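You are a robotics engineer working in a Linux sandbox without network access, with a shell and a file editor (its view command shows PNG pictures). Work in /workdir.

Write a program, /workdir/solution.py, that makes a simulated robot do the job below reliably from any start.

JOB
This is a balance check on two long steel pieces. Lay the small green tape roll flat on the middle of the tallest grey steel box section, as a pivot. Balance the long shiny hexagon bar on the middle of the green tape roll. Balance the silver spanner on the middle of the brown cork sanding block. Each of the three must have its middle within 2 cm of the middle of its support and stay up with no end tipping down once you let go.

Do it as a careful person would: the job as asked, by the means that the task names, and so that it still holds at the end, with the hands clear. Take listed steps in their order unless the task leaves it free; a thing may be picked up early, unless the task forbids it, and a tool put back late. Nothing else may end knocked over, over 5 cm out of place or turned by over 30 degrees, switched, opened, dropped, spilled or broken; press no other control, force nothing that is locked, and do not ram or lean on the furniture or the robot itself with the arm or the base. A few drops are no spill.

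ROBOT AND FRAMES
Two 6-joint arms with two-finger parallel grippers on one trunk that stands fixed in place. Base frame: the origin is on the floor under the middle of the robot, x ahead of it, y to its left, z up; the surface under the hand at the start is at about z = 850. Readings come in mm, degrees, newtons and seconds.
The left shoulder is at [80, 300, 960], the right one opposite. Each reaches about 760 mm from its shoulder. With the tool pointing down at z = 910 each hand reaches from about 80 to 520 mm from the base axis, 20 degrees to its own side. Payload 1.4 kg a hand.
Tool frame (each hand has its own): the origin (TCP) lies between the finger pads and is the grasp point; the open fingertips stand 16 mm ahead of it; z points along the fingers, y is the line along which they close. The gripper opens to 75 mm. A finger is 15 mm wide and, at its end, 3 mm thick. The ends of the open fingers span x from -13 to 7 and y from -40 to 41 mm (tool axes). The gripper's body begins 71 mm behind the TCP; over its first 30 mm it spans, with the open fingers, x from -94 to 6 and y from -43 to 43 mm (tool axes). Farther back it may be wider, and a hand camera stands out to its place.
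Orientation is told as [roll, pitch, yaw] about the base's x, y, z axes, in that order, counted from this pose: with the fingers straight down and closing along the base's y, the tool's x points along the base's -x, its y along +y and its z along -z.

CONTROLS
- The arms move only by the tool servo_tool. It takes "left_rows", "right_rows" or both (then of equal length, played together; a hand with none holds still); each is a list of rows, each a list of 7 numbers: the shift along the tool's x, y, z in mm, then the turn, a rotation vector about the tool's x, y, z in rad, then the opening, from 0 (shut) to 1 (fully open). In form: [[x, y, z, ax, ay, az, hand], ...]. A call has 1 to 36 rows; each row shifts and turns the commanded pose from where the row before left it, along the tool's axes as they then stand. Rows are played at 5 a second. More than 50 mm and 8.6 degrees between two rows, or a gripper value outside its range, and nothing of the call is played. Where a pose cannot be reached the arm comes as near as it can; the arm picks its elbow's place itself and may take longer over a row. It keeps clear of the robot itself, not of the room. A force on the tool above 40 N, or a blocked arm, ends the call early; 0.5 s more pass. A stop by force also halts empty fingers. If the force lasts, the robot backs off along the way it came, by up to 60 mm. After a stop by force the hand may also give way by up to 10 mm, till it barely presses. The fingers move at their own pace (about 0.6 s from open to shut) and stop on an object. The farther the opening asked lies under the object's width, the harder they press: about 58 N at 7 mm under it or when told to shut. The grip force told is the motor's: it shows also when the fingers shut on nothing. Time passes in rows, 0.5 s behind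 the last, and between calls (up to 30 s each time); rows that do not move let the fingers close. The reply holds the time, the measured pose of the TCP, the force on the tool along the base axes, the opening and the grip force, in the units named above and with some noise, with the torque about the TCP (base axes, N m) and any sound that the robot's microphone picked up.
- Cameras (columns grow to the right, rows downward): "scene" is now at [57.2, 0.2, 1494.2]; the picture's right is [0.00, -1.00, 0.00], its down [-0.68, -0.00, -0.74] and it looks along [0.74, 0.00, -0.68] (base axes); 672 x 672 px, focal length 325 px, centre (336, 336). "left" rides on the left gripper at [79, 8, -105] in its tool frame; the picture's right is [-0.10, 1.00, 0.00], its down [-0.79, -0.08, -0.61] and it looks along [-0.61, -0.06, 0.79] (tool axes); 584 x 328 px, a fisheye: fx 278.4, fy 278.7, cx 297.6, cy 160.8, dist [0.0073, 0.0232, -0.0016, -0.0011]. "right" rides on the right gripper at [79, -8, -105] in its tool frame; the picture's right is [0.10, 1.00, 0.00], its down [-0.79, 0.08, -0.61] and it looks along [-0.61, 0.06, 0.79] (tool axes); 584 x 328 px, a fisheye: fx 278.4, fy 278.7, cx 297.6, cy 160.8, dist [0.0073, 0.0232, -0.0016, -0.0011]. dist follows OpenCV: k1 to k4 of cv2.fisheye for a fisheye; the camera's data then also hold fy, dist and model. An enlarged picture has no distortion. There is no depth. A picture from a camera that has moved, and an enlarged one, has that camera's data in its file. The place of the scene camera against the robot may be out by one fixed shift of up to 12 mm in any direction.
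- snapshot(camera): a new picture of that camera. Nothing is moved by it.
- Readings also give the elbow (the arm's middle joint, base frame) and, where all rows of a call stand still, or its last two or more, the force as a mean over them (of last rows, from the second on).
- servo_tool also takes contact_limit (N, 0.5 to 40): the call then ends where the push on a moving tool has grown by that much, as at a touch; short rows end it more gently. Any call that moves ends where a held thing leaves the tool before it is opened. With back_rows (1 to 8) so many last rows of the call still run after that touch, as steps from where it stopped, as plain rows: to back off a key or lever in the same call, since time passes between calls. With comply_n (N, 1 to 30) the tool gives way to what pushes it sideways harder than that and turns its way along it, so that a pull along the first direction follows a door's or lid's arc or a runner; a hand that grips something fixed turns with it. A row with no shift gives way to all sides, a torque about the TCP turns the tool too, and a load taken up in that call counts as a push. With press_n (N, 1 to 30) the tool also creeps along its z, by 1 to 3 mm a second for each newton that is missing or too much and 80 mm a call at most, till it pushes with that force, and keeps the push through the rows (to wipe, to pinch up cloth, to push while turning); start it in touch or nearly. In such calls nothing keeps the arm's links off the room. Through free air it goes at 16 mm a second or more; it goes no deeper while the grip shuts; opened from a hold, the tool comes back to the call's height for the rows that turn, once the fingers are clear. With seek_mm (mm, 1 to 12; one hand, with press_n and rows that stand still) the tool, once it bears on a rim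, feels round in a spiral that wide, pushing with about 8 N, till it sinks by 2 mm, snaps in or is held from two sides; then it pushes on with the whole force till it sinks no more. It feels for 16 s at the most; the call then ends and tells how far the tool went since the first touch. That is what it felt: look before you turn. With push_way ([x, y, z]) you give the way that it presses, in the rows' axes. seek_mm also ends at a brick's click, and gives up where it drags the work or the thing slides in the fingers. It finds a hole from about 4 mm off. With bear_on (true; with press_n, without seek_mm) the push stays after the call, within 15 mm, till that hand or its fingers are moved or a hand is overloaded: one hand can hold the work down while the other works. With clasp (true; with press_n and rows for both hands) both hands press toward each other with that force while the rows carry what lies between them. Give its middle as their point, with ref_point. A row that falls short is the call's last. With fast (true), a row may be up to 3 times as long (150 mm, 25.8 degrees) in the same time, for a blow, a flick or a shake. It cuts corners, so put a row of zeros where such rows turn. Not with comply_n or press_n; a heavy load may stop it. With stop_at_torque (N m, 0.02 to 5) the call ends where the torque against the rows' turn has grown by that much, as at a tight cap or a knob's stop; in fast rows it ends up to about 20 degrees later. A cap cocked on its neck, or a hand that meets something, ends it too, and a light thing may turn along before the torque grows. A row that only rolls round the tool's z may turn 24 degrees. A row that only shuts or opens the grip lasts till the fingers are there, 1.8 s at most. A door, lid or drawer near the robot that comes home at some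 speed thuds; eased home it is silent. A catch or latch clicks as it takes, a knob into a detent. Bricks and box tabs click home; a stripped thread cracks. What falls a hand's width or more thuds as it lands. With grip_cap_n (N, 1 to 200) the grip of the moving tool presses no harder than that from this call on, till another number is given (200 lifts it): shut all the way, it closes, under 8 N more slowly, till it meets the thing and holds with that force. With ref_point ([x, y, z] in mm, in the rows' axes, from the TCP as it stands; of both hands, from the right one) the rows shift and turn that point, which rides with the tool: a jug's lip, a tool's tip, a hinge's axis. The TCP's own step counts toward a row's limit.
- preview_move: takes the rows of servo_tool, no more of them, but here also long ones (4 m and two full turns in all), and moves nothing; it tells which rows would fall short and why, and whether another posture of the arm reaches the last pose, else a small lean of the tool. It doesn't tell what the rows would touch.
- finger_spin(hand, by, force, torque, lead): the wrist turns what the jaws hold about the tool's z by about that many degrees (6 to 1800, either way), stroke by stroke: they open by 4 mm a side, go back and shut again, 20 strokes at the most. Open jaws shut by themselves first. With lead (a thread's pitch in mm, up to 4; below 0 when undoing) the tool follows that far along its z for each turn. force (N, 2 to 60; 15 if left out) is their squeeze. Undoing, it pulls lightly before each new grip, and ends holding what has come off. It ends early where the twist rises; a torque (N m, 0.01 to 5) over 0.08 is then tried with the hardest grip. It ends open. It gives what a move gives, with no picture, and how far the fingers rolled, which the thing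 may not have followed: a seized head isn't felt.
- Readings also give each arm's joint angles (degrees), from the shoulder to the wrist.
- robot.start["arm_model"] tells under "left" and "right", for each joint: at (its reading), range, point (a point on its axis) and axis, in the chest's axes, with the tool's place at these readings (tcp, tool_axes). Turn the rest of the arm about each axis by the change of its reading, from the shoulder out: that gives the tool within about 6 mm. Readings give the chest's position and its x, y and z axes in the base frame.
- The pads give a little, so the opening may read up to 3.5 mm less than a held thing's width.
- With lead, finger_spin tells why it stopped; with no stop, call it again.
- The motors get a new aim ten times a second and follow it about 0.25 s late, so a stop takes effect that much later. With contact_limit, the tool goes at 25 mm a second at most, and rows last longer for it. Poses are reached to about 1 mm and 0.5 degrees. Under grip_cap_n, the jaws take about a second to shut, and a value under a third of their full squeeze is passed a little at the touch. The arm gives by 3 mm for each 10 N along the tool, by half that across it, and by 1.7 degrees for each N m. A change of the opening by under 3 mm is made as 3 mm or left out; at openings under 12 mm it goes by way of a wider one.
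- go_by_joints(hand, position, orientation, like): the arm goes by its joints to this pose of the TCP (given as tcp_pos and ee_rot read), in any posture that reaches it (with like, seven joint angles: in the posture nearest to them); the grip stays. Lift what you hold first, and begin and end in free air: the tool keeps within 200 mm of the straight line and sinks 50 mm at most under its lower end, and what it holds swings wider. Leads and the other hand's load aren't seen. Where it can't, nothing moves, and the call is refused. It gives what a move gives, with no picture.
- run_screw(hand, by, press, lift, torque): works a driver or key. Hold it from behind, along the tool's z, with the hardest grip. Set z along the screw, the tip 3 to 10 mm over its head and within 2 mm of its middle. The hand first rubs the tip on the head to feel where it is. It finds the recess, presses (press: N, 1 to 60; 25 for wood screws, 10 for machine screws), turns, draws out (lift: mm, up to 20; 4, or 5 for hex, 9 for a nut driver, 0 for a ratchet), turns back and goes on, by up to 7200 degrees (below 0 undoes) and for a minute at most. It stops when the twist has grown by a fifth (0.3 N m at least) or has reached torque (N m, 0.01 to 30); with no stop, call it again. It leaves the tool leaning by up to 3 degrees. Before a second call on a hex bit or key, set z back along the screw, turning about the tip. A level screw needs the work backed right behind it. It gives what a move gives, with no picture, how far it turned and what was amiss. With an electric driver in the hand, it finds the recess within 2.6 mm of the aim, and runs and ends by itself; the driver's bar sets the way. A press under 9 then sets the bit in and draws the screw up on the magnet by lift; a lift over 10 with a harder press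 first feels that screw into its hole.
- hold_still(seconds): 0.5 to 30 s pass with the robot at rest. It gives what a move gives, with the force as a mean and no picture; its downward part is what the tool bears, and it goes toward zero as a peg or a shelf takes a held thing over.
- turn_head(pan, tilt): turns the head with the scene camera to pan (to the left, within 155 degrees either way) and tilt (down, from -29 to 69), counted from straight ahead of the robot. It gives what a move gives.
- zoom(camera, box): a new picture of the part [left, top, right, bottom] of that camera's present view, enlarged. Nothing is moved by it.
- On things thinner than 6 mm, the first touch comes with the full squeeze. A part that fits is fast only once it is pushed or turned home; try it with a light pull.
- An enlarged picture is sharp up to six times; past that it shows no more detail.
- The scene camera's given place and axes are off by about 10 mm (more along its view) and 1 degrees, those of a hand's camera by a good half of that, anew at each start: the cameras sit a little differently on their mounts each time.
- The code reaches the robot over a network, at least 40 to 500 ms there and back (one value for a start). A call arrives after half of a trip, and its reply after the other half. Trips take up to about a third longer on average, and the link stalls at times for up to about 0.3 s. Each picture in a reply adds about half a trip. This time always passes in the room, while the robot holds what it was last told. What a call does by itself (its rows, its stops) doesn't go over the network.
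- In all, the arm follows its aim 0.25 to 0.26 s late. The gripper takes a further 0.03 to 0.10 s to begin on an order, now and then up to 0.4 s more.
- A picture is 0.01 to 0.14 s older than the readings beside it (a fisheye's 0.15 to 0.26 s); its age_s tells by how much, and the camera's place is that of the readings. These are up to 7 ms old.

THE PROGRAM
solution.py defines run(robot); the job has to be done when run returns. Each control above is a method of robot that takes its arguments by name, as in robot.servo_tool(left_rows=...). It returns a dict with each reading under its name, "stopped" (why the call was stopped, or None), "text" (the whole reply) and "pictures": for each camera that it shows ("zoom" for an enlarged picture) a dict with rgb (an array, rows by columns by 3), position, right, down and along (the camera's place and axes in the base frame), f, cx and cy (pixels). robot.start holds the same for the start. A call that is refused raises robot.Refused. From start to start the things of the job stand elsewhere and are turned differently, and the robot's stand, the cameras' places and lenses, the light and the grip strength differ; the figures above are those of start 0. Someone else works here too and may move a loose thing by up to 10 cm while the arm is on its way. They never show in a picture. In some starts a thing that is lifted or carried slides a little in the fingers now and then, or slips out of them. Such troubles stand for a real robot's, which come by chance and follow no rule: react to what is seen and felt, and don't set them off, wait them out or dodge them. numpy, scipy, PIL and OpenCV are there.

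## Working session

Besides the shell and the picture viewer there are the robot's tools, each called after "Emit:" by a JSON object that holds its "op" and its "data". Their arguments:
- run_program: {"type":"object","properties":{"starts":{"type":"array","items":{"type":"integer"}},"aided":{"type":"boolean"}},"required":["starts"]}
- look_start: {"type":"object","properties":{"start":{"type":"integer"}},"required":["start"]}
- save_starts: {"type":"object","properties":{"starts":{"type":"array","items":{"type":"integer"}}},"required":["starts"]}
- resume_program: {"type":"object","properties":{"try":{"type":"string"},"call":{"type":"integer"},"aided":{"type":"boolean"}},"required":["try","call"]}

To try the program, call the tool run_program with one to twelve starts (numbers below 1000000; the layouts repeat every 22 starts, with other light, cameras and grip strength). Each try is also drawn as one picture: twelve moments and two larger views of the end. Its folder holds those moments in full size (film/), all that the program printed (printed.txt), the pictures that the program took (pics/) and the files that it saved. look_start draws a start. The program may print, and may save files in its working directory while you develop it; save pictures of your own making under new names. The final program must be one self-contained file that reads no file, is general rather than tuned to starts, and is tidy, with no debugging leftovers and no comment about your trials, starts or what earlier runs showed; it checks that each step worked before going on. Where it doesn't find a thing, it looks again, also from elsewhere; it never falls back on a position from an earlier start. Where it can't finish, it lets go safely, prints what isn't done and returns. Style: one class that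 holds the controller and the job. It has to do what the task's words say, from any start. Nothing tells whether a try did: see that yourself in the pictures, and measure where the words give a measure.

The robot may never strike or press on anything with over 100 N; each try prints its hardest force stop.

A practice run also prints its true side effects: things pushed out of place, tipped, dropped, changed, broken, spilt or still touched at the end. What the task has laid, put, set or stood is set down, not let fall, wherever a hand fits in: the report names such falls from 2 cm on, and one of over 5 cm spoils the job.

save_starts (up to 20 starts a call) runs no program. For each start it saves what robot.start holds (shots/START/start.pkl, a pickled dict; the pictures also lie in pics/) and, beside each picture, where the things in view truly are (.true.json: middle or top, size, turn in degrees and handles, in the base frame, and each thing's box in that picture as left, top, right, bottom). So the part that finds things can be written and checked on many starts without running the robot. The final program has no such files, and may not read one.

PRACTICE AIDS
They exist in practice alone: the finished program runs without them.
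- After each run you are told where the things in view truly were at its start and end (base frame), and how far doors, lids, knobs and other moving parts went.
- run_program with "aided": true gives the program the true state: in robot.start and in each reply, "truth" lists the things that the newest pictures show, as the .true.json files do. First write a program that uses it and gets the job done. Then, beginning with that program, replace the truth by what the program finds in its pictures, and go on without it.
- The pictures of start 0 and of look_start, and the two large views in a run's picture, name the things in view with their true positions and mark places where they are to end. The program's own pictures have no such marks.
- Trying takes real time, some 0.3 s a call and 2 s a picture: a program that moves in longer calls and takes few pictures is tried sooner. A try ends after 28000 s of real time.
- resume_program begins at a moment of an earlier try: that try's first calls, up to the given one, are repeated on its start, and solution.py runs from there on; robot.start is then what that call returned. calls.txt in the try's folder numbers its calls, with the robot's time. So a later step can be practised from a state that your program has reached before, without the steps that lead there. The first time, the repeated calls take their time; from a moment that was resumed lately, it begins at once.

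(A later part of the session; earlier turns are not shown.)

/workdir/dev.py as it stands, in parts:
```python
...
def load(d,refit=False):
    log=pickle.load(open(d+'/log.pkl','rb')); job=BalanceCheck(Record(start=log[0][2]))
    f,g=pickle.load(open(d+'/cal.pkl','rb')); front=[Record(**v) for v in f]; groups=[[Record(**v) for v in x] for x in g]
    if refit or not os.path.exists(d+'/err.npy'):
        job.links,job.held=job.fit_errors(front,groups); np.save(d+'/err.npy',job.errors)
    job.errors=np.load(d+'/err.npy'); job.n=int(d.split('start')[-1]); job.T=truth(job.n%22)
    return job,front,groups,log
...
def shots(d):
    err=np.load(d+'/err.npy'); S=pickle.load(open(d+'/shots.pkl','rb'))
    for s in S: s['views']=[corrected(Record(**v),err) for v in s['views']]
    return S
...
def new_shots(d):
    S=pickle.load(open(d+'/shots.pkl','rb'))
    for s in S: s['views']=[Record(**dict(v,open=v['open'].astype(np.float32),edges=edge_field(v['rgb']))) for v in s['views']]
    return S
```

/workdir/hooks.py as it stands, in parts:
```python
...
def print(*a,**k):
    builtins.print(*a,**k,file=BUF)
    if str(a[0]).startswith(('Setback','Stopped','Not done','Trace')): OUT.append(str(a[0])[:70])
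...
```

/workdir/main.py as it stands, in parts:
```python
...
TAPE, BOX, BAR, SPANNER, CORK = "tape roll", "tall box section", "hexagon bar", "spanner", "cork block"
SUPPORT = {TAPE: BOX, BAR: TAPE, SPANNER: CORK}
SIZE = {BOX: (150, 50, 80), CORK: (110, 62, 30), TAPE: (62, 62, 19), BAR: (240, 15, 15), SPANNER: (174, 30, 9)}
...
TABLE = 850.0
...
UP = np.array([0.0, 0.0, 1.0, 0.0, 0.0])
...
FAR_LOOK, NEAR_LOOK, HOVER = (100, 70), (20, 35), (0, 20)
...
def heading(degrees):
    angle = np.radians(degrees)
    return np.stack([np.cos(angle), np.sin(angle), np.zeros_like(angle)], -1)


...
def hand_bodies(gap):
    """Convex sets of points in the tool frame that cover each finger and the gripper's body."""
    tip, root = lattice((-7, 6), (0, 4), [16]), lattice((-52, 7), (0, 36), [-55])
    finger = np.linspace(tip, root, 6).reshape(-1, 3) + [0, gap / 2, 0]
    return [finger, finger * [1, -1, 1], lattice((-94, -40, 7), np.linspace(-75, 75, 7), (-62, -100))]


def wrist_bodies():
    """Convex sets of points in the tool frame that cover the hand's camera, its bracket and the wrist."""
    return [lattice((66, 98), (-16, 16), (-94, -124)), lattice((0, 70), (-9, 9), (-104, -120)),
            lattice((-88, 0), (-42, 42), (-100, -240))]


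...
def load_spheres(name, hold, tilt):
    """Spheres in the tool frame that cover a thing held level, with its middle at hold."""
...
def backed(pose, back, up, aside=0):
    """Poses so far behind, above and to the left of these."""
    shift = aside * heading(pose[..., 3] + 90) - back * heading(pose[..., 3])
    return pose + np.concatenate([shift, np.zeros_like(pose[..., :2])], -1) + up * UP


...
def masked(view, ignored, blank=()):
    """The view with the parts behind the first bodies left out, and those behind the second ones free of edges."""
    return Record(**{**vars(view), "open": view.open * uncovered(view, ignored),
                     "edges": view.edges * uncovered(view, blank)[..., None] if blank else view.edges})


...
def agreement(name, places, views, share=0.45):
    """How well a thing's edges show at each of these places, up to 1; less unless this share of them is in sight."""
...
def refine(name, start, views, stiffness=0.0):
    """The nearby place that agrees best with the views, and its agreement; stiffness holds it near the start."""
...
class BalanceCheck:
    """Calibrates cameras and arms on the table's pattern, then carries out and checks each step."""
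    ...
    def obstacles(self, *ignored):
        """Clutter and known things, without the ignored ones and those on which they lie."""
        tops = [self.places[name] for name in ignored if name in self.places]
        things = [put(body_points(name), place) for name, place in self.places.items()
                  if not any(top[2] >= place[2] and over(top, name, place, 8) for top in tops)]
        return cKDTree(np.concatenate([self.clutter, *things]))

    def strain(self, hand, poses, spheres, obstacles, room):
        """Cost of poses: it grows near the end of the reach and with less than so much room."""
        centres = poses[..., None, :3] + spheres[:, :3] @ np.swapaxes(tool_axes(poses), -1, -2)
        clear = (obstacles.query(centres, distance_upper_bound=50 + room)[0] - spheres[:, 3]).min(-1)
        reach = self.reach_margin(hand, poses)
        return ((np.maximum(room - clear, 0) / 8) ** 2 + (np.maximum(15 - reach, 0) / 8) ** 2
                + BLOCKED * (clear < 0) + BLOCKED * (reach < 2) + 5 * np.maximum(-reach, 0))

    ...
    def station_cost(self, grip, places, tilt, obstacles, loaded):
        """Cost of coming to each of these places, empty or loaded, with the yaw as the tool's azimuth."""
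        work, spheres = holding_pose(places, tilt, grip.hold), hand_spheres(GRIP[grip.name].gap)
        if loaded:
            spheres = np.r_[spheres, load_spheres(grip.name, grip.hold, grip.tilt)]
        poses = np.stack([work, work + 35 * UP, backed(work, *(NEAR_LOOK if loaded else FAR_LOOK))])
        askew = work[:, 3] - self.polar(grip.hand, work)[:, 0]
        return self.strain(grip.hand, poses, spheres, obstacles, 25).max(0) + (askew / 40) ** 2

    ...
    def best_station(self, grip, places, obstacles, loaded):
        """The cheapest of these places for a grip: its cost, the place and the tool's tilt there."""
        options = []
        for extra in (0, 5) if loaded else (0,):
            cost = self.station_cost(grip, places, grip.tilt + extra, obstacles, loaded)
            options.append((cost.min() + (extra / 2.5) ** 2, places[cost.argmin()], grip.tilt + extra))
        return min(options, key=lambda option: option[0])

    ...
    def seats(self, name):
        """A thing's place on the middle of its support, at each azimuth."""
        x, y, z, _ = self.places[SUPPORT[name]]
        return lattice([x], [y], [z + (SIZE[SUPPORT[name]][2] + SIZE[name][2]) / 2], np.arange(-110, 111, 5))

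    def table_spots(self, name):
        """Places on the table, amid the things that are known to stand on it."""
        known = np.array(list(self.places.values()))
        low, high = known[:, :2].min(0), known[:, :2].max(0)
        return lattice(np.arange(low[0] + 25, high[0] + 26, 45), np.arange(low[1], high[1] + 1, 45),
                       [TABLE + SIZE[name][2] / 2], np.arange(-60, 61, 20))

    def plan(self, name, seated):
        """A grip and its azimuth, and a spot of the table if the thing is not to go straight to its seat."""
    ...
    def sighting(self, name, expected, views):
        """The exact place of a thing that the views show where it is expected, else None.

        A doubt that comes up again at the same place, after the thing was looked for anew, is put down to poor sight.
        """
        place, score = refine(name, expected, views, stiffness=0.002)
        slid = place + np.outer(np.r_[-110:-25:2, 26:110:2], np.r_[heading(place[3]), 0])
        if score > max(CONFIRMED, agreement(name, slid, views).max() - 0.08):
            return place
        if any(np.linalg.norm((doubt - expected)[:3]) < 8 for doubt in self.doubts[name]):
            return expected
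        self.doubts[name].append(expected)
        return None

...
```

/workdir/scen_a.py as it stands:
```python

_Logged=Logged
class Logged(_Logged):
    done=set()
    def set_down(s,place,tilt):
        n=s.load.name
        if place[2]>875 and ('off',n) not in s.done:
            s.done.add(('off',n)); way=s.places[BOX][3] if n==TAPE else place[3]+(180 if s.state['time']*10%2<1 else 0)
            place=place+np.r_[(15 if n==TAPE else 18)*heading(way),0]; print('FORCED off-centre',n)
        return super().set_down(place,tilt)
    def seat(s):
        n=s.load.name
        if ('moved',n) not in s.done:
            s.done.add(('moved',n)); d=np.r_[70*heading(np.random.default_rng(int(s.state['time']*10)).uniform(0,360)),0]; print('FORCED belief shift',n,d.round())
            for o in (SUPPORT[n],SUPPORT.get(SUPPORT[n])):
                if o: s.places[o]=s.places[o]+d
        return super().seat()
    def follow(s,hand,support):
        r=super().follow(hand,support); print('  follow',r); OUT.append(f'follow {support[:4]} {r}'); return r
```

View /workdir/view/a.png

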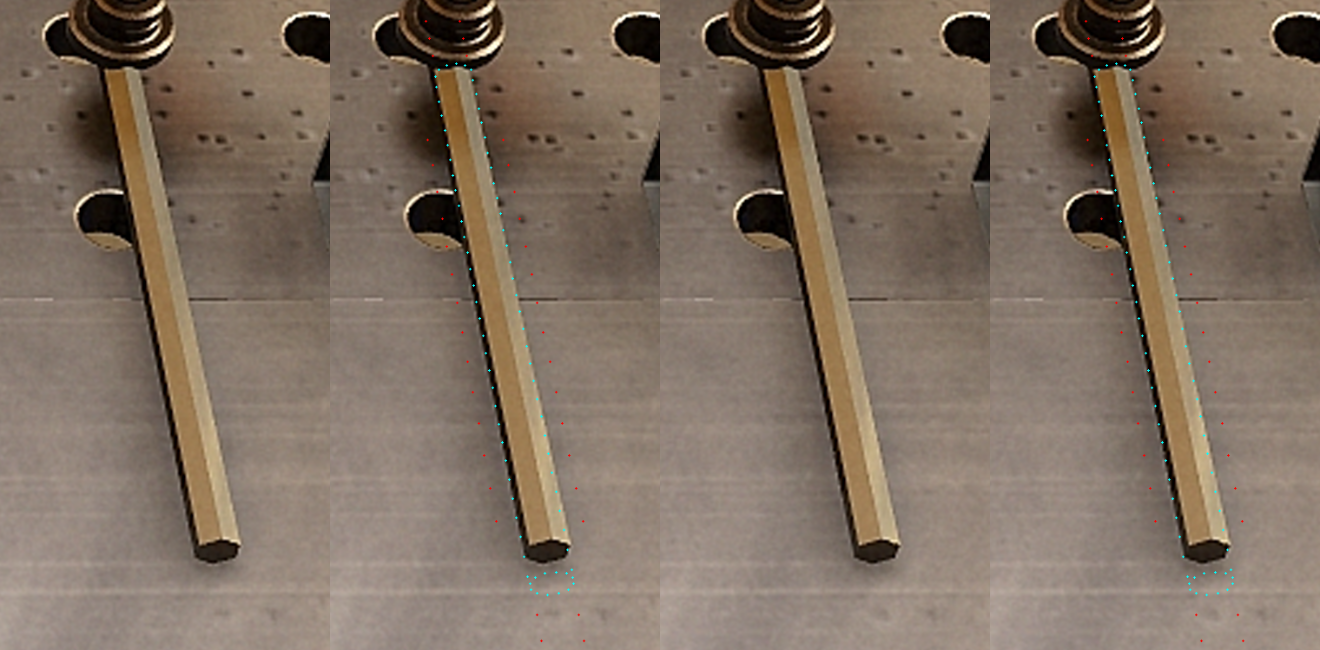

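```bash
cd /workdir && cat > dev_slid.py <<'EOF'
from dev import *
rows=[]
def test(name,e,views,t):
    p,sc=refine(name,e,views,0.002); k=np.arange(-110,111,2); pr=agreement(name,p+np.outer(k,np.r_[heading(p[3]),0]),views)
    return [sc]+[pr[np.abs(k)>=m].max() for m in (26,16,12)]+[np.linalg.norm((e-t)[:2])]
for d in sorted(glob.glob('runs/016*')+glob.glob('runs/017*')):
    for s in new_shots(d):
        if s['kind']=='hand':
            n=s['name']; rows.append((n,d[-3:],*test(n,s['places'][n],s['views'],s['true'][n])))
        if s['kind']=='rest' and s['load']['name']!=TAPE:
            p,a,_=s['tool']; L=Record(**s['load']); sup=s['name']; az=np.degrees(np.arctan2(-a[0,1],a[1,1]))
            at=np.r_[(p+a@L.hold)[:2],s['places'][sup][2]+(SIZE[sup][2]+SIZE[L.name][2])/2,az-L.offset]
            if np.linalg.norm((at-s['places'][sup])[:2])>40: continue
            w=masked(s['views'][1],[p+b@a.T for b in hand_bodies(s['opening'])+wrist_bodies()])
            rows.append(('rest '+L.name,d[-3:],*test(L.name,at,[w],s['true'][L.name])))
            for off in (-22,22):
                rows.append((f'rest {L.name} {off}',d[-3:],*test(L.name,at+np.r_[off*heading(np.float64(az)),0],[w],at)[:4],0))
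for n in sorted({r[0] for r in rows}):
    R=np.array([r[2:] for r in rows if r[0]==n and r[-1]<12]); 
    print(n,len(R),'min score %.2f'%R[:,0].min(),'alarms',[int(((R[:,0]<0.4)|(R[:,0]<R[:,j]-0.08)).sum()) for j in (1,2,3)],'strict',[int(((R[:,0]<0.4)|(R[:,0]<R[:,j])).sum()) for j in (1,2,3)])
EOF
OMP_NUM_THREADS=1 python dev_slid.py
```

```text
cork block 26 min score 0.72 alarms [0, 0, 0] strict [0, 0, 0]
hexagon bar 52 min score 0.52 alarms [3, 4, 4] strict [4, 9, 17]
rest hexagon bar 11 min score 0.44 alarms [0, 0, 0] strict [0, 0, 0]
rest hexagon bar -22 11 min score 0.29 alarms [4, 10, 10] strict [9, 11, 11]
rest hexagon bar 22 11 min score 0.21 alarms [7, 9, 9] strict [10, 10, 11]
rest spanner 10 min score 0.65 alarms [0, 0, 0] strict [0, 0, 0]
rest spanner -22 10 min score 0.23 alarms [9, 10, 10] strict [9, 10, 10]
rest spanner 22 10 min score 0.18 alarms [9, 10, 10] strict [10, 10, 10]
spanner 46 min score 0.58 alarms [0, 0, 0] strict [0, 0, 0]
tall box section 22 min score 0.53 alarms [0, 0, 0] strict [0, 0, 0]
tape roll 62 min score 0.62 alarms [0, 0, 0] strict [0, 0, 0]
```

```bash
cd /workdir && sed -i 's/np.r_\[-110:-25:2, 26:110:2\]/np.r_[-110:-15:2, 16:111:2]/' main.py && grep -n "slid = " main.py && cat main.py hooks.py scen_a.py > solution.py && python -c "import solution"
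```

```text
882:        slid = place + np.outer(np.r_[-110:-15:2, 16:111:2], np.r_[heading(place[3]), 0])
```

Emit:
{"op": "run_program", "data": {"starts": [206,212,215,255], "aided": true}}

```text
start 206: the program ran to its end; ended at 493 s after 367 calls; force stops 0; side effects: none; picture: runs/019_start206/film.png
truly, at the start (base frame, mm): insulating tape middle [488.0, -188.0, 859.0], turned 24.0 degrees; tall box section middle [540.0, -370.0, 890.0], turned 11.0 degrees; spanner middle [650.0, 135.0, 854.0], turned 0.0 degrees; sanding block middle [612.0, 331.0, 865.0], turned 52.0 degrees; hexagon bar middle [547.0, -21.0, 858.0], turned 0.0 degrees; black tube clamp pad middle [746.0, 300.0, 951.0], slid to 0.0 (shut -10.0, open 48.0); black tube clamp head middle [744.0, 300.0, 995.0], turned to 0.0 degrees (shut -170.0, open 170.0); square tube middle [700.0, -260.0, 870.0], turned -90.0 degrees; black tube clamp screw middle [739.0, 300.0, 1127.0], turned to 0.0 degrees (shut -900.0, open 4320.0)
truly, at the end (base frame, mm): insulating tape middle [539.0, -368.0, 939.0], turned 0.0 degrees; tall box section middle [540.0, -370.0, 890.0], turned 11.0 degrees; spanner middle [623.0, 329.0, 882.0], turned 6.0 degrees; sanding block middle [616.0, 330.0, 865.0], turned 54.0 degrees; hexagon bar middle [545.0, -370.0, 956.0], turned -10.0 degrees
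truly, parts that move: black tube clamp pad slides from -10 (shut) to 48 (open) mm: 0 at the start, 0 to 0 on the way, 0 at the end; black tube clamp head turns from -170 (shut) to 170 (open) degrees: 0 at the start, 0 to 0 on the way, 0 at the end; black tube clamp screw turns from -900 (shut) to 4320 (open) degrees: 0 at the start, 0 to 0 on the way, 0 at the end; black tube clamp arm slides from -106 (shut) to 64 (open) mm: 0 at the start, 0 to 0 on the way, 0 at the end; yellow arm clamp screw turns from -1800 (shut) to 4320 (open) degrees: 0 at the start, 0 to 0 on the way, 0 at the end; yellow arm clamp pad slides from -20 (shut) to 48 (open) mm: 0 at the start, 0 to 0 on the way, 0 at the end; yellow arm clamp arm slides from -88 (shut) to 64 (open) mm: -0 at the start, -0 to -0 on the way, -0 at the end; locking bolt head turns from 0 (shut) to 360 (open) degrees: 0 at the start, 0 to 0 on the way, 0 at the end
['follow tall True', 'Setback: the hexagon bar is no longer where it was.', 'follow tape True', 'seat alarm hexa', 'follow tape True', 'follow cork True'] 6 [0.9, 4.6, 5.9]

start 212: the program ran to its end; ended at 767 s after 604 calls; force stops 0; side effects: none; picture: runs/019_start212/film.png
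truly, at the start (base frame, mm): insulating tape middle [343.0, -289.0, 859.0], turned 0.0 degrees; tall box section middle [509.0, -457.0, 890.0], turned -116.0 degrees; spanner middle [481.0, -69.0, 854.0], turned 0.0 degrees; sanding block middle [576.0, 134.0, 865.0], turned 137.0 degrees; hexagon bar middle [563.0, -211.0, 858.0], turned 0.0 degrees; square tube middle [600.0, -360.0, 870.0], turned -90.0 degrees; black tube clamp pad middle [646.0, 200.0, 951.0], slid to 0.0 (shut -10.0, open 48.0); yellow arm clamp pad middle [649.0, -200.0, 912.0], slid to 0.0 (shut -20.0, open 48.0); black tube clamp head middle [644.0, 200.0, 995.0], turned to 0.0 degrees (shut -170.0, open 170.0); yellow arm clamp screw middle [643.0, -200.0, 1097.0], turned to 0.0 degrees (shut -1800.0, open 4320.0); yellow arm clamp arm middle [724.0, -200.0, 969.0], slid to -0.0 (shut -88.0, open 64.0); black tube clamp screw middle [639.0, 200.0, 1127.0], turned to 0.0 degrees (shut -900.0, open 4320.0); scale stop middle [700.0, 500.0, 862.0], turned -90.0 degrees; locking bolt head middle [700.0, -500.0, 882.0], turned to 0.0 degrees (shut 0.0, open 360.0); angle stop middle [713.0, -500.0, 937.0], turned 0.0 degrees; black tube clamp arm middle [773.0, 200.0, 1000.0], slid to 0.0 (shut -106.0, open 64.0)
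truly, at the end (base frame, mm): insulating tape middle [508.0, -456.0, 939.0], turned -36.0 degrees; tall box section middle [509.0, -457.0, 890.0], turned -116.0 degrees; spanner middle [588.0, 130.0, 882.0], turned -5.0 degrees; sanding block middle [580.0, 133.0, 865.0], turned 137.0 degrees; hexagon bar middle [509.0, -454.0, 956.0], turned -21.0 degrees
truly, parts that move: black tube clamp pad slides from -10 (shut) to 48 (open) mm: 0 at the start, 0 to 0 on the way, 0 at the end; yellow arm clamp pad slides from -20 (shut) to 48 (open) mm: 0 at the start, 0 to 0 on the way, 0 at the end; black tube clamp head turns from -170 (shut) to 170 (open) degrees: 0 at the start, 0 to 0 on the way, 0 at the end; yellow arm clamp screw turns from -1800 (shut) to 4320 (open) degrees: 0 at the start, 0 to 0.3 on the way, 0.3 at the end; yellow arm clamp arm slides from -88 (shut) to 64 (open) mm: -0 at the start, -3.6 to -0 on the way, -3.6 at the end; black tube clamp screw turns from -900 (shut) to 4320 (open) degrees: 0 at the start, 0 to 0 on the way, 0 at the end; locking bolt head turns from 0 (shut) to 360 (open) degrees: 0 at the start, 0 to 0 on the way, 0 at the end; black tube clamp arm slides from -106 (shut) to 64 (open) mm: 0 at the start, 0 to 0 on the way, 0 at the end
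['Setback: the tape roll cannot be brought to the tall box section.', 'Setback: the tape roll left the fingers.', 'find tall False [-17.0, 67.0, 0.0]', 'find tall False [-17.0, 67.0, 0.0]', 'find tall False [-17.0, 67.0, 0.0]', 'find tall False [-17.0, 67.0, 0.0]', 'follow tape False', 'Setback: the hexagon bar cannot be brought to the tape roll.', 'Setback: the right arm does not reach its pose.', 'follow cork True'] 10 [1.0, 2.9, 6.6]

start 215: the program ran to its end; ended at 627 s after 391 calls; force stops 0; side effects: none; picture: runs/019_start215/film.png
truly, at the start (base frame, mm): insulating tape middle [440.0, -342.0, 859.0], turned -120.0 degrees; tall box section middle [461.0, -187.0, 890.0], turned 154.0 degrees; spanner middle [562.0, 72.0, 854.0], turned 0.0 degrees; sanding block middle [403.0, 206.0, 865.0], turned -155.0 degrees; hexagon bar middle [542.0, -16.0, 858.0], turned 0.0 degrees; black tube clamp pad middle [696.0, 300.0, 951.0], slid to 0.0 (shut -10.0, open 48.0); black tube clamp head middle [694.0, 300.0, 995.0], turned to 0.0 degrees (shut -170.0, open 170.0); black tube clamp screw middle [689.0, 300.0, 1127.0], turned to 0.0 degrees (shut -900.0, open 4320.0); wide box section middle [750.0, 100.0, 870.0], turned -90.0 degrees; black tube clamp arm middle [823.0, 300.0, 1000.0], slid to 0.0 (shut -106.0, open 64.0)
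truly, at the end (base frame, mm): insulating tape middle [458.0, -182.0, 939.0], turned -100.0 degrees; tall box section middle [461.0, -187.0, 890.0], turned 154.0 degrees; spanner middle [404.0, 199.0, 882.0], turned -16.0 degrees; sanding block middle [402.0, 201.0, 865.0], turned -154.0 degrees; hexagon bar middle [459.0, -181.0, 956.0], turned 18.0 degrees
truly, parts that move: black tube clamp pad slides from -10 (shut) to 48 (open) mm: 0 at the start, 0 to 0 on the way, 0 at the end; black tube clamp head turns from -170 (shut) to 170 (open) degrees: 0 at the start, 0 to 0 on the way, 0 at the end; black tube clamp screw turns from -900 (shut) to 4320 (open) degrees: 0 at the start, 0 to 0 on the way, 0 at the end; black tube clamp arm slides from -106 (shut) to 64 (open) mm: 0 at the start, 0 to 0 on the way, 0 at the end; yellow arm clamp pad slides from -20 (shut) to 48 (open) mm: 0 at the start, 0 to 0 on the way, 0 at the end; yellow arm clamp screw turns from -1800 (shut) to 4320 (open) degrees: 0 at the start, 0 to 0 on the way, 0 at the end; yellow arm clamp arm slides from -88 (shut) to 64 (open) mm: -0 at the start, -0 to -0 on the way, -0 at the end; locking bolt head turns from 0 (shut) to 360 (open) degrees: 0 at the start, 0 to 0 on the way, 0 at the end
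['follow tall True', 'find tall False [0.0, 68.0, 0.0]', 'find tall False [0.0, 68.0, 0.0]', 'find tall False [0.0, 68.0, 0.0]', 'follow tape True', 'follow cork True'] 6 [4.5, 1.2, 1.8]

start 255: the program ran to its end; ended at 621 s after 478 calls; force stops 0; side effects: spanner tipped; picture: runs/019_start255/film.png
truly, at the start (base frame, mm): insulating tape middle [448.0, -300.0, 859.0], turned 109.0 degrees; tall box section middle [566.0, -322.0, 890.0], turned 72.0 degrees; spanner middle [487.0, 226.0, 854.0], turned 0.0 degrees; sanding block middle [474.0, 338.0, 865.0], turned -112.0 degrees; hexagon bar middle [466.0, 36.0, 858.0], turned 0.0 degrees; black tube clamp pad middle [696.0, 350.0, 951.0], slid to 0.0 (shut -10.0, open 48.0); black tube clamp head middle [694.0, 350.0, 995.0], turned to 0.0 degrees (shut -170.0, open 170.0); black tube clamp screw middle [689.0, 350.0, 1127.0], turned to 0.0 degrees (shut -900.0, open 4320.0); wide box section middle [750.0, 150.0, 870.0], turned -90.0 degrees; black tube clamp arm middle [823.0, 350.0, 1000.0], slid to 0.0 (shut -106.0, open 64.0)
truly, at the end (base frame, mm): insulating tape middle [562.0, -322.0, 939.0], turned 106.0 degrees; tall box section middle [566.0, -322.0, 890.0], turned 72.0 degrees; spanner middle [473.0, 338.0, 882.0], turned 5.0 degrees; sanding block middle [481.0, 339.0, 865.0], turned -108.0 degrees; hexagon bar middle [561.0, -322.0, 956.0], turned -1.0 degrees
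truly, parts that move: black tube clamp pad slides from -10 (shut) to 48 (open) mm: 0 at the start, 0 to 0 on the way, 0 at the end; black tube clamp head turns from -170 (shut) to 170 (open) degrees: 0 at the start, 0 to 0 on the way, 0 at the end; black tube clamp screw turns from -900 (shut) to 4320 (open) degrees: 0 at the start, 0 to 0 on the way, 0 at the end; black tube clamp arm slides from -106 (shut) to 64 (open) mm: 0 at the start, 0 to 0 on the way, 0 at the end; yellow arm clamp screw turns from -1800 (shut) to 4320 (open) degrees: 0 at the start, 0 to 0 on the way, 0 at the end; yellow arm clamp pad slides from -20 (shut) to 48 (open) mm: 0 at the start, 0 to 0 on the way, 0 at the end; yellow arm clamp arm slides from -88 (shut) to 64 (open) mm: -0 at the start, -0 to -0 on the way, -0 at the end; locking bolt head turns from 0 (shut) to 360 (open) degrees: 0 at the start, 0 to 0 on the way, 0 at the end
['follow tall True', 'Setback: the tape roll left the fingers.', 'Setback: the hexagon bar cannot be brought to the tape roll.', 'follow cork True', 'Setback: the spanner left the fingers.', 'find span True [11.0, 11.0, -17.0]', 'Setback: the spanner is no longer where it was.', 'find span True [11.0, 11.0, -17.0]'] 8 [1.3, 1.9, 10.9]
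```

```bash
cd /workdir && cat > dev_t.py <<'EOF'
import pickle,sys,numpy as np
d,key=sys.argv[1],sys.argv[2]
log=pickle.load(open(d+'/log.pkl','rb')); last=None
for i,(n,k,r) in enumerate(log):
    for t in r.get('truth') or []:
        if key in t['name']:
            v={a:b for a,b in t.items() if a not in('name','box','size','handles')}
            if v!=last and i>=int(sys.argv[3]): print(i,n,str(v)[:150])
            last=v
EOF
python dev_t.py runs/019_start212 "yellow arm clamp arm" 0 | head; grep -n "call\|Setback" runs/019_start212/out.txt | cut -c1-110 | sed -n '/hexagon/,$p' | grep -v confirm | head -20; echo; python dev_t.py runs/019_start255 spanner 0 | head -40; sed -n '/^spanner/,$p' runs/019_start255/out.txt | grep -v "find [tch]" | cut -c1-120
```

```text
0 start {'centre': [724.0, -200.0, 969.0], 'moves': 'slides', 'axis': [-0.03, 0.0, 1.0], 'now': -0.0, 'shut_open': [-88.0, 64.0]}
237 servo_tool {'centre': [724.0, -200.0, 969.0], 'moves': 'slides', 'axis': [-0.03, 0.0, 1.0], 'now': -0.2, 'shut_open': [-88.0, 64.0]}
238 servo_tool {'centre': [724.0, -200.0, 969.0], 'moves': 'slides', 'axis': [-0.03, 0.0, 1.0], 'now': -0.4, 'shut_open': [-88.0, 64.0]}
239 servo_tool {'centre': [724.0, -200.0, 969.0], 'moves': 'slides', 'axis': [-0.03, -0.01, 1.0], 'now': -0.6, 'shut_open': [-88.0, 64.0]}
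240 servo_tool {'centre': [724.0, -199.0, 969.0], 'moves': 'slides', 'axis': [-0.03, -0.01, 1.0], 'now': -0.8, 'shut_open': [-88.0, 64.0]}
241 servo_tool {'centre': [724.0, -199.0, 969.0], 'moves': 'slides', 'axis': [-0.03, -0.01, 1.0], 'now': -1.0, 'shut_open': [-88.0, 64.0]}
242 servo_tool {'centre': [724.0, -199.0, 968.0], 'moves': 'slides', 'axis': [-0.03, -0.01, 1.0], 'now': -1.2, 'shut_open': [-88.0, 64.0]}
243 servo_tool {'centre': [724.0, -198.0, 968.0], 'moves': 'slides', 'axis': [-0.03, -0.01, 1.0], 'now': -1.4, 'shut_open': [-88.0, 64.0]}
244 servo_tool {'centre': [724.0, -198.0, 968.0], 'moves': 'slides', 'axis': [-0.03, -0.01, 1.0], 'now': -1.6, 'shut_open': [-88.0, 64.0]}
245 servo_tool {'centre': [724.0, -198.0, 968.0], 'moves': 'slides', 'axis': [-0.03, -0.01, 1.0], 'now': -1.9, 'shut_open': [-88.0, 64.0]}
43:hexagon bar right tilt 30 shift 0 az 1 spot None call 189
57:Setback: the hexagon bar cannot be brought to the tape roll.
59:Setback: the right arm does not reach its pose.
66:hexagon bar right tilt 24 shift 0 az 20 spot None call 277
80:hexagon bar right tilt 24 shift 0 az -16 spot None call 321
93:hexagon bar right tilt 27 shift 0 az -16 spot [ 501.9541899  -133.72532409  857.5          20.        ] cal
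103:tape roll right tilt 21 shift 0 az -15 spot None call 402
116:hexagon bar right tilt 24 shift 0 az 20 spot None call 444
129:spanner left tilt 30 shift 0 az 0 spot None call 491
148:spanner left tilt 30 shift 0 az -3 spot None call 551

0 start {'centre': [487.0, 226.0, 854.0], 'yaw': 0.0, 'tilt': 1, 'foot_top_z': [848.0, 859.0]}
352 servo_tool {'centre': [480.0, 227.0, 868.0], 'yaw': 0.0, 'tilt': 3, 'foot_top_z': [859.0, 877.0]}
353 servo_tool {'centre': [487.0, 225.0, 885.0], 'yaw': 0.0, 'tilt': 1, 'foot_top_z': [879.0, 892.0]}
354 servo_tool {'centre': [487.0, 225.0, 916.0], 'yaw': 0.0, 'tilt': 1, 'foot_top_z': [910.0, 923.0]}
355 servo_tool {'centre': [511.0, 375.0, 932.0], 'yaw': 10.0, 'tilt': 1, 'foot_top_z': [926.0, 938.0]}
356 servo_tool {'centre': [511.0, 374.0, 918.0], 'yaw': 10.0, 'tilt': 1, 'foot_top_z': [912.0, 924.0]}
359 servo_tool {'centre': [510.0, 375.0, 963.0], 'yaw': 10.0, 'tilt': 1, 'foot_top_z': [957.0, 969.0]}
360 servo_tool {'centre': [446.0, 364.0, 957.0], 'yaw': 10.0, 'tilt': 2, 'foot_top_z': [950.0, 964.0]}
366 servo_tool {'centre': [451.0, 336.0, 958.0], 'yaw': 5.0, 'tilt': 1, 'foot_top_z': [952.0, 964.0]}
367 servo_tool {'centre': [460.0, 336.0, 925.0], 'yaw': 5.0, 'tilt': 1, 'foot_top_z': [919.0, 930.0]}
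368 hold_still {'centre': [460.0, 336.0, 924.0], 'yaw': 5.0, 'tilt': 1, 'foot_top_z': [919.0, 930.0]}
370 servo_tool {'centre': [455.0, 336.0, 905.0], 'yaw': 5.0, 'tilt': 1, 'foot_top_z': [899.0, 910.0]}
371 servo_tool {'centre': [455.0, 335.0, 897.0], 'yaw': 5.0, 'tilt': 1, 'foot_top_z': [891.0, 903.0]}
372 servo_tool {'centre': [454.0, 335.0, 889.0], 'yaw': 5.0, 'tilt': 1, 'foot_top_z': [883.0, 895.0]}
373 servo_tool {'centre': [455.0, 335.0, 888.0], 'yaw': 5.0, 'tilt': 1, 'foot_top_z': [882.0, 893.0]}
374 servo_tool {'centre': [455.0, 335.0, 884.0], 'yaw': 5.0, 'tilt': 1, 'foot_top_z': [878.0, 890.0]}
375 servo_tool {'centre': [455.0, 335.0, 884.0], 'yaw': 5.0, 'tilt': 1, 'foot_top_z': [878.0, 889.0]}
382 servo_tool {'centre': [455.0, 335.0, 882.0], 'yaw': 5.0, 'tilt': 1, 'foot_top_z': [877.0, 887.0]}
410 servo_tool {'centre': [455.0, 336.0, 882.0], 'yaw': 5.0, 'tilt': 2, 'foot_top_z': [877.0, 887.0]}
411 servo_tool {'centre': [448.0, 335.0, 897.0], 'yaw': 5.0, 'tilt': 3, 'foot_top_z': [889.0, 906.0]}
412 servo_tool {'centre': [455.0, 336.0, 917.0], 'yaw': 5.0, 'tilt': 1, 'foot_top_z': [912.0, 922.0]}
413 servo_tool {'centre': [399.0, 356.0, 871.0], 'yaw': -60.0, 'tilt': 168, 'foot_top_z': [849.0, 894.0]}
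446 servo_tool {'centre': [407.0, 363.0, 873.0], 'yaw': -50.0, 'tilt': 168, 'foot_top_z': [850.0, 895.0]}
447 servo_tool {'centre': [403.0, 362.0, 873.0], 'yaw': -50.0, 'tilt': 169, 'foot_top_z': [851.0, 894.0]}
448 servo_tool {'centre': [406.0, 363.0, 883.0], 'yaw': -50.0, 'tilt': 169, 'foot_top_z': [861.0, 904.0]}
449 servo_tool {'centre': [327.0, 292.0, 892.0], 'yaw': -50.0, 'tilt': 167, 'foot_top_z': [868.0, 915.0]}
450 servo_tool {'centre': [319.0, 290.0, 908.0], 'yaw': -50.0, 'tilt': 168, 'foot_top_z': [886.0, 931.0]}
451 servo_tool {'centre': [319.0, 291.0, 937.0], 'yaw': -50.0, 'tilt': 172, 'foot_top_z': [921.0, 953.0]}
452 servo_tool {'centre': [449.0, 333.0, 944.0], 'yaw': 3.0, 'tilt': 171, 'foot_top_z': [927.0, 962.0]}
455 servo_tool {'centre': [468.0, 340.0, 922.0], 'yaw': 3.0, 'tilt': 172, 'foot_top_z': [906.0, 937.0]}
456 servo_tool {'centre': [475.0, 339.0, 917.0], 'yaw': 3.0, 'tilt': 172, 'foot_top_z': [901.0, 934.0]}
457 servo_tool {'centre': [473.0, 338.0, 911.0], 'yaw': 3.0, 'tilt': 172, 'foot_top_z': [894.0, 928.0]}
458 servo_tool {'centre': [472.0, 338.0, 907.0], 'yaw': 3.0, 'tilt': 172, 'foot_top_z': [890.0, 924.0]}
459 servo_tool {'centre': [471.0, 338.0, 903.0], 'yaw': 3.0, 'tilt': 172, 'foot_top_z': [887.0, 920.0]}
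460 servo_tool {'centre': [471.0, 338.0, 902.0], 'yaw': 3.0, 'tilt': 172, 'foot_top_z': [886.0, 919.0]}
462 servo_tool {'centre': [472.0, 338.0, 902.0], 'yaw': 3.0, 'tilt': 172, 'foot_top_z': [886.0, 919.0]}
463 servo_tool {'centre': [472.0, 338.0, 902.0], 'yaw': 3.0, 'tilt': 172, 'foot_top_z': [885.0, 919.0]}
468 servo_tool {'centre': [473.0, 338.0, 882.0], 'yaw': 5.0, 'tilt': 180, 'foot_top_z': [878.0, 887.0]}
469 servo_tool {'centre': [473.0, 338.0, 882.0], 'yaw': 5.0, 'tilt': 178, 'foot_top_z': [877.0, 887.0]}
spanner left tilt 15 shift 0 az 1 spot None call 332
   confirm span True 0.79 shift [0.5 0.6] err [-0.5  0.3] call 337
   confirm span True 0.73 shift [0.3 0.6] err [-0.2  1. ] call 340
   lower True [ 0.6  0.2 -0.6 -0.3  0.2] n 8 Fz [4.6, 4.5, 3.8, 6.8]
FORCED belief shift spanner [56. 41.  0.  0.]
   confirm cork False 0.06 shift [0. 0.] err [56.5 41. ] call 358
   inhand span [-0.1 -2.1 -1. ] 1 12.4
  follow True
   confirm cork True 0.85 shift [0. 0.] err [0.4 0.2] call 369
   inhand span [ 0.8 -0.7 -1.1] 1 12.4
FORCED off-centre spanner
   lower True [ 0.4  0.7 -0.   0.1  0.2] n 7 Fz [2.2, 2.0, 4.5, 6.5]
   seat check span [0.7, 0.7] load err [-0.1  2.4] sup err [0.4 0.2]
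  find span True 0.62 err [0.0, -1.0, 2.0]
spanner left tilt 21 shift 0 az 6 spot None call 392
   confirm span True 0.61 shift [-0.7  1.1] err [-0.5  0.5] call 397
   confirm span True 0.62 shift [0.2 0.7] err [-0.3  1.2] call 400
   lower True [ 0.7  1.2 -0.6 -0.   0.4] n 8 Fz [3.4, 3.8, 6.2, 6.3]
Setback: the spanner left the fingers.
  find span True 0.59 err [11.0, 11.0, -17.0]
spanner left tilt 24 shift 12 az -49 spot None call 419
   confirm span False 0.38 shift [0. 0.] err [11.5 10.7] call 423
Setback: the spanner is no longer where it was.
  find span True 0.57 err [11.0, 11.0, -17.0]
spanner left tilt 24 shift 12 az -49 spot None call 429
   confirm span True 0.35 shift [0. 0.] err [11.5 10.7] call 433
   confirm span True 0.32 shift [0. 0.] err [11.5 10.7] call 436
   lower True [-0.  -0.3 -0.3  0.1  0. ] n 8 Fz [3.3, 5.0, 6.8, 7.8]
   confirm cork True 0.81 shift [2.2 1.6] err [-4.6  1.6] call 454
   inhand span [-2.7 -3.3 17.3] 171 12.3
   lower True [0.8 0.4 0.  0.2 0.4] n 8 Fz [1.6, 2.4, 4.8, 7.0]
   seat check span [0.7, 0.6] load err [1.2 2.9] sup err [-5.6  1.6]
  find span True 0.67 err [-2.0, -0.0, 2.0]
The tape roll lies on the tall box section, 1 mm from its middle.
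The hexagon bar lies on the tape roll, 2 mm from its middle.
The spanner lies on the cork block, 11 mm from its middle.
cpu 100.78090718
```

```bash
cd /workdir && python - <<'EOF'
s=open('main.py').read()
def rep(a,b):
    global s
    assert s.count(a)==1,(s.count(a),a)
    s=s.replace(a,b)
rep('''        if loaded:
            spheres = np.r_[spheres, load_spheres(grip.name, grip.hold, grip.tilt)]
        poses = np.stack([work, work + 35 * UP, backed(work, *(NEAR_LOOK if loaded else FAR_LOOK))])
''','''        poses = [work, work + 35 * UP, backed(work, *(NEAR_LOOK if loaded else FAR_LOOK))]
        if loaded:
            spheres = np.r_[spheres, load_spheres(grip.name, grip.hold, grip.tilt)]
        if loaded and places[0, 2] < TABLE + 20:
            poses += [work + 60 * UP, work + 85 * UP]
''')
rep("self.strain(grip.hand, poses, spheres, obstacles, 25).max(0)","self.strain(grip.hand, np.stack(poses), spheres, obstacles, 25).max(0)")
rep('''        """Cost of coming to each of these places, empty or loaded, with the yaw as the tool's azimuth."""
''','''        """Cost of coming to each of these places, empty or loaded, with the yaw as the tool's azimuth.

        A spot of the table on which a load is to be left also needs room overhead.
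        """
''')
open('main.py','w').write(s)
EOF
cat > dev_aside.py <<'EOF'
from dev import *
for d in sorted(glob.glob('runs/016*')+glob.glob('runs/018*')+glob.glob('runs/019*')):
    log=pickle.load(open(d+'/log.pkl','rb')); S=pickle.load(open(d+'/shots.pkl','rb')); job=BalanceCheck(Record(start=log[0][2]))
    job.errors=np.load(d+'/err.npy'); job.clutter=np.load(d+'/clutter.npy')
    job.places={k:v.copy() for k,v in [s for s in S if s['kind']=='hand'][0]['places'].items()}
    out=[]; t=time.process_time()
    for n in SUPPORT:
        g,az,spot=job.plan(n,True); seat=job.seats(n)[0]*[1,1,1,0]; p=job.places.pop(n); o=np.r_[p[:3],az]
        c=job.best_station(g,o[None],job.obstacles(),True)[0]; c2,q,_=job.best_station(g,job.table_spots(n),job.obstacles(),True)
        out.append(f"{n[:4]} {c:.0f}/{c2:.0f}"); job.places[n]=seat
    try: job.plan(BAR,False); out.append('ok')
    except RuntimeError: out.append('none')
    print(d[-3:],int(d[-3:])%22,out,round(time.process_time()-t,1))
EOF
OMP_NUM_THREADS=1 python dev_aside.py; awk 'length>120' main.py
```

```text
220 0 ['tape 0/0', 'hexa 6/0', 'span 5/0', 'ok'] 2.0
221 1 ['tape 0/8', 'hexa 4/0', 'span 4/1', 'ok'] 2.4
223 3 ['tape 0/0', 'hexa 119/0', 'span 1/0', 'ok'] 3.7
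224 4 ['tape 0/0', 'hexa 0/0', 'span 4/0', 'ok'] 2.5
226 6 ['tape 0/1', 'hexa 9/1', 'span 2/0', 'ok'] 4.6
227 7 ['tape 0/0', 'hexa 1/0', 'span 0/1', 'ok'] 2.2
229 9 ['tape 0/116', 'hexa 5/2', 'span 1/0', 'ok'] 3.3
230 10 ['tape 0/0', 'hexa 0/0', 'span 4/0', 'ok'] 4.6
232 12 ['tape 0/0', 'hexa 5/0', 'span 0/0', 'ok'] 2.9
236 16 ['tape 0/0', 'hexa 1/0', 'span 0/0', 'ok'] 6.0
241 21 ['tape 0/0', 'hexa 1/0', 'span 0/0', 'ok'] 3.3
245 3 ['tape 0/0', 'hexa 119/0', 'span 1/0', 'ok'] 4.3
250 8 ['tape 0/0', 'hexa 5/0', 'span 4/0', 'ok'] 4.0
252 10 ['tape 0/0', 'hexa 0/0', 'span 4/0', 'ok'] 4.8
256 14 ['tape 0/1', 'hexa 115/0', 'span 2/0', 'ok'] 3.8
258 16 ['tape 0/0', 'hexa 1/0', 'span 0/0', 'ok'] 5.8
206 8 ['tape 0/0', 'hexa 5/0', 'span 4/0', 'ok'] 3.2
212 14 ['tape 0/1', 'hexa 116/0', 'span 5/0', 'ok'] 3.6
215 17 ['tape 0/2', 'hexa 5/0', 'span 4/0', 'ok'] 2.6
255 13 ['tape 0/0', 'hexa 3/0', 'span 4/0', 'ok'] 4.8
```

```bash
cd /workdir && python - <<'EOF'
s=open('main.py').read()
def rep(a,b):
    global s
    assert s.count(a)==1,(s.count(a),a)
    s=s.replace(a,b)
rep("np.arange(low[0] + 25, high[0] + 26, 45), np.arange(low[1], high[1] + 1, 45),","np.arange(low[0] + 10, high[0] + 56, 45), np.arange(low[1] - 45, high[1] + 46, 45),")
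open('main.py','w').write(s)
EOF
sed -i "s/glob.glob('runs\/016\*')+glob.glob('runs\/018\*')+glob.glob('runs\/019\*')/glob.glob('runs\/016*22[19]')+glob.glob('runs\/019*')/" dev_aside.py; OMP_NUM_THREADS=1 python dev_aside.py; cp main.py solution.py; cp main.py old/main_020.py; python -c "import solution"
```

```text
221 1 ['tape 0/8', 'hexa 4/0', 'span 4/1', 'ok'] 3.8
229 9 ['tape 0/9', 'hexa 5/0', 'span 1/0', 'ok'] 4.7
206 8 ['tape 0/0', 'hexa 5/0', 'span 4/0', 'ok'] 4.8
212 14 ['tape 0/1', 'hexa 116/0', 'span 5/0', 'ok'] 5.4
215 17 ['tape 0/2', 'hexa 5/0', 'span 4/0', 'ok'] 4.1
255 13 ['tape 0/0', 'hexa 3/0', 'span 4/0', 'ok'] 6.7
```

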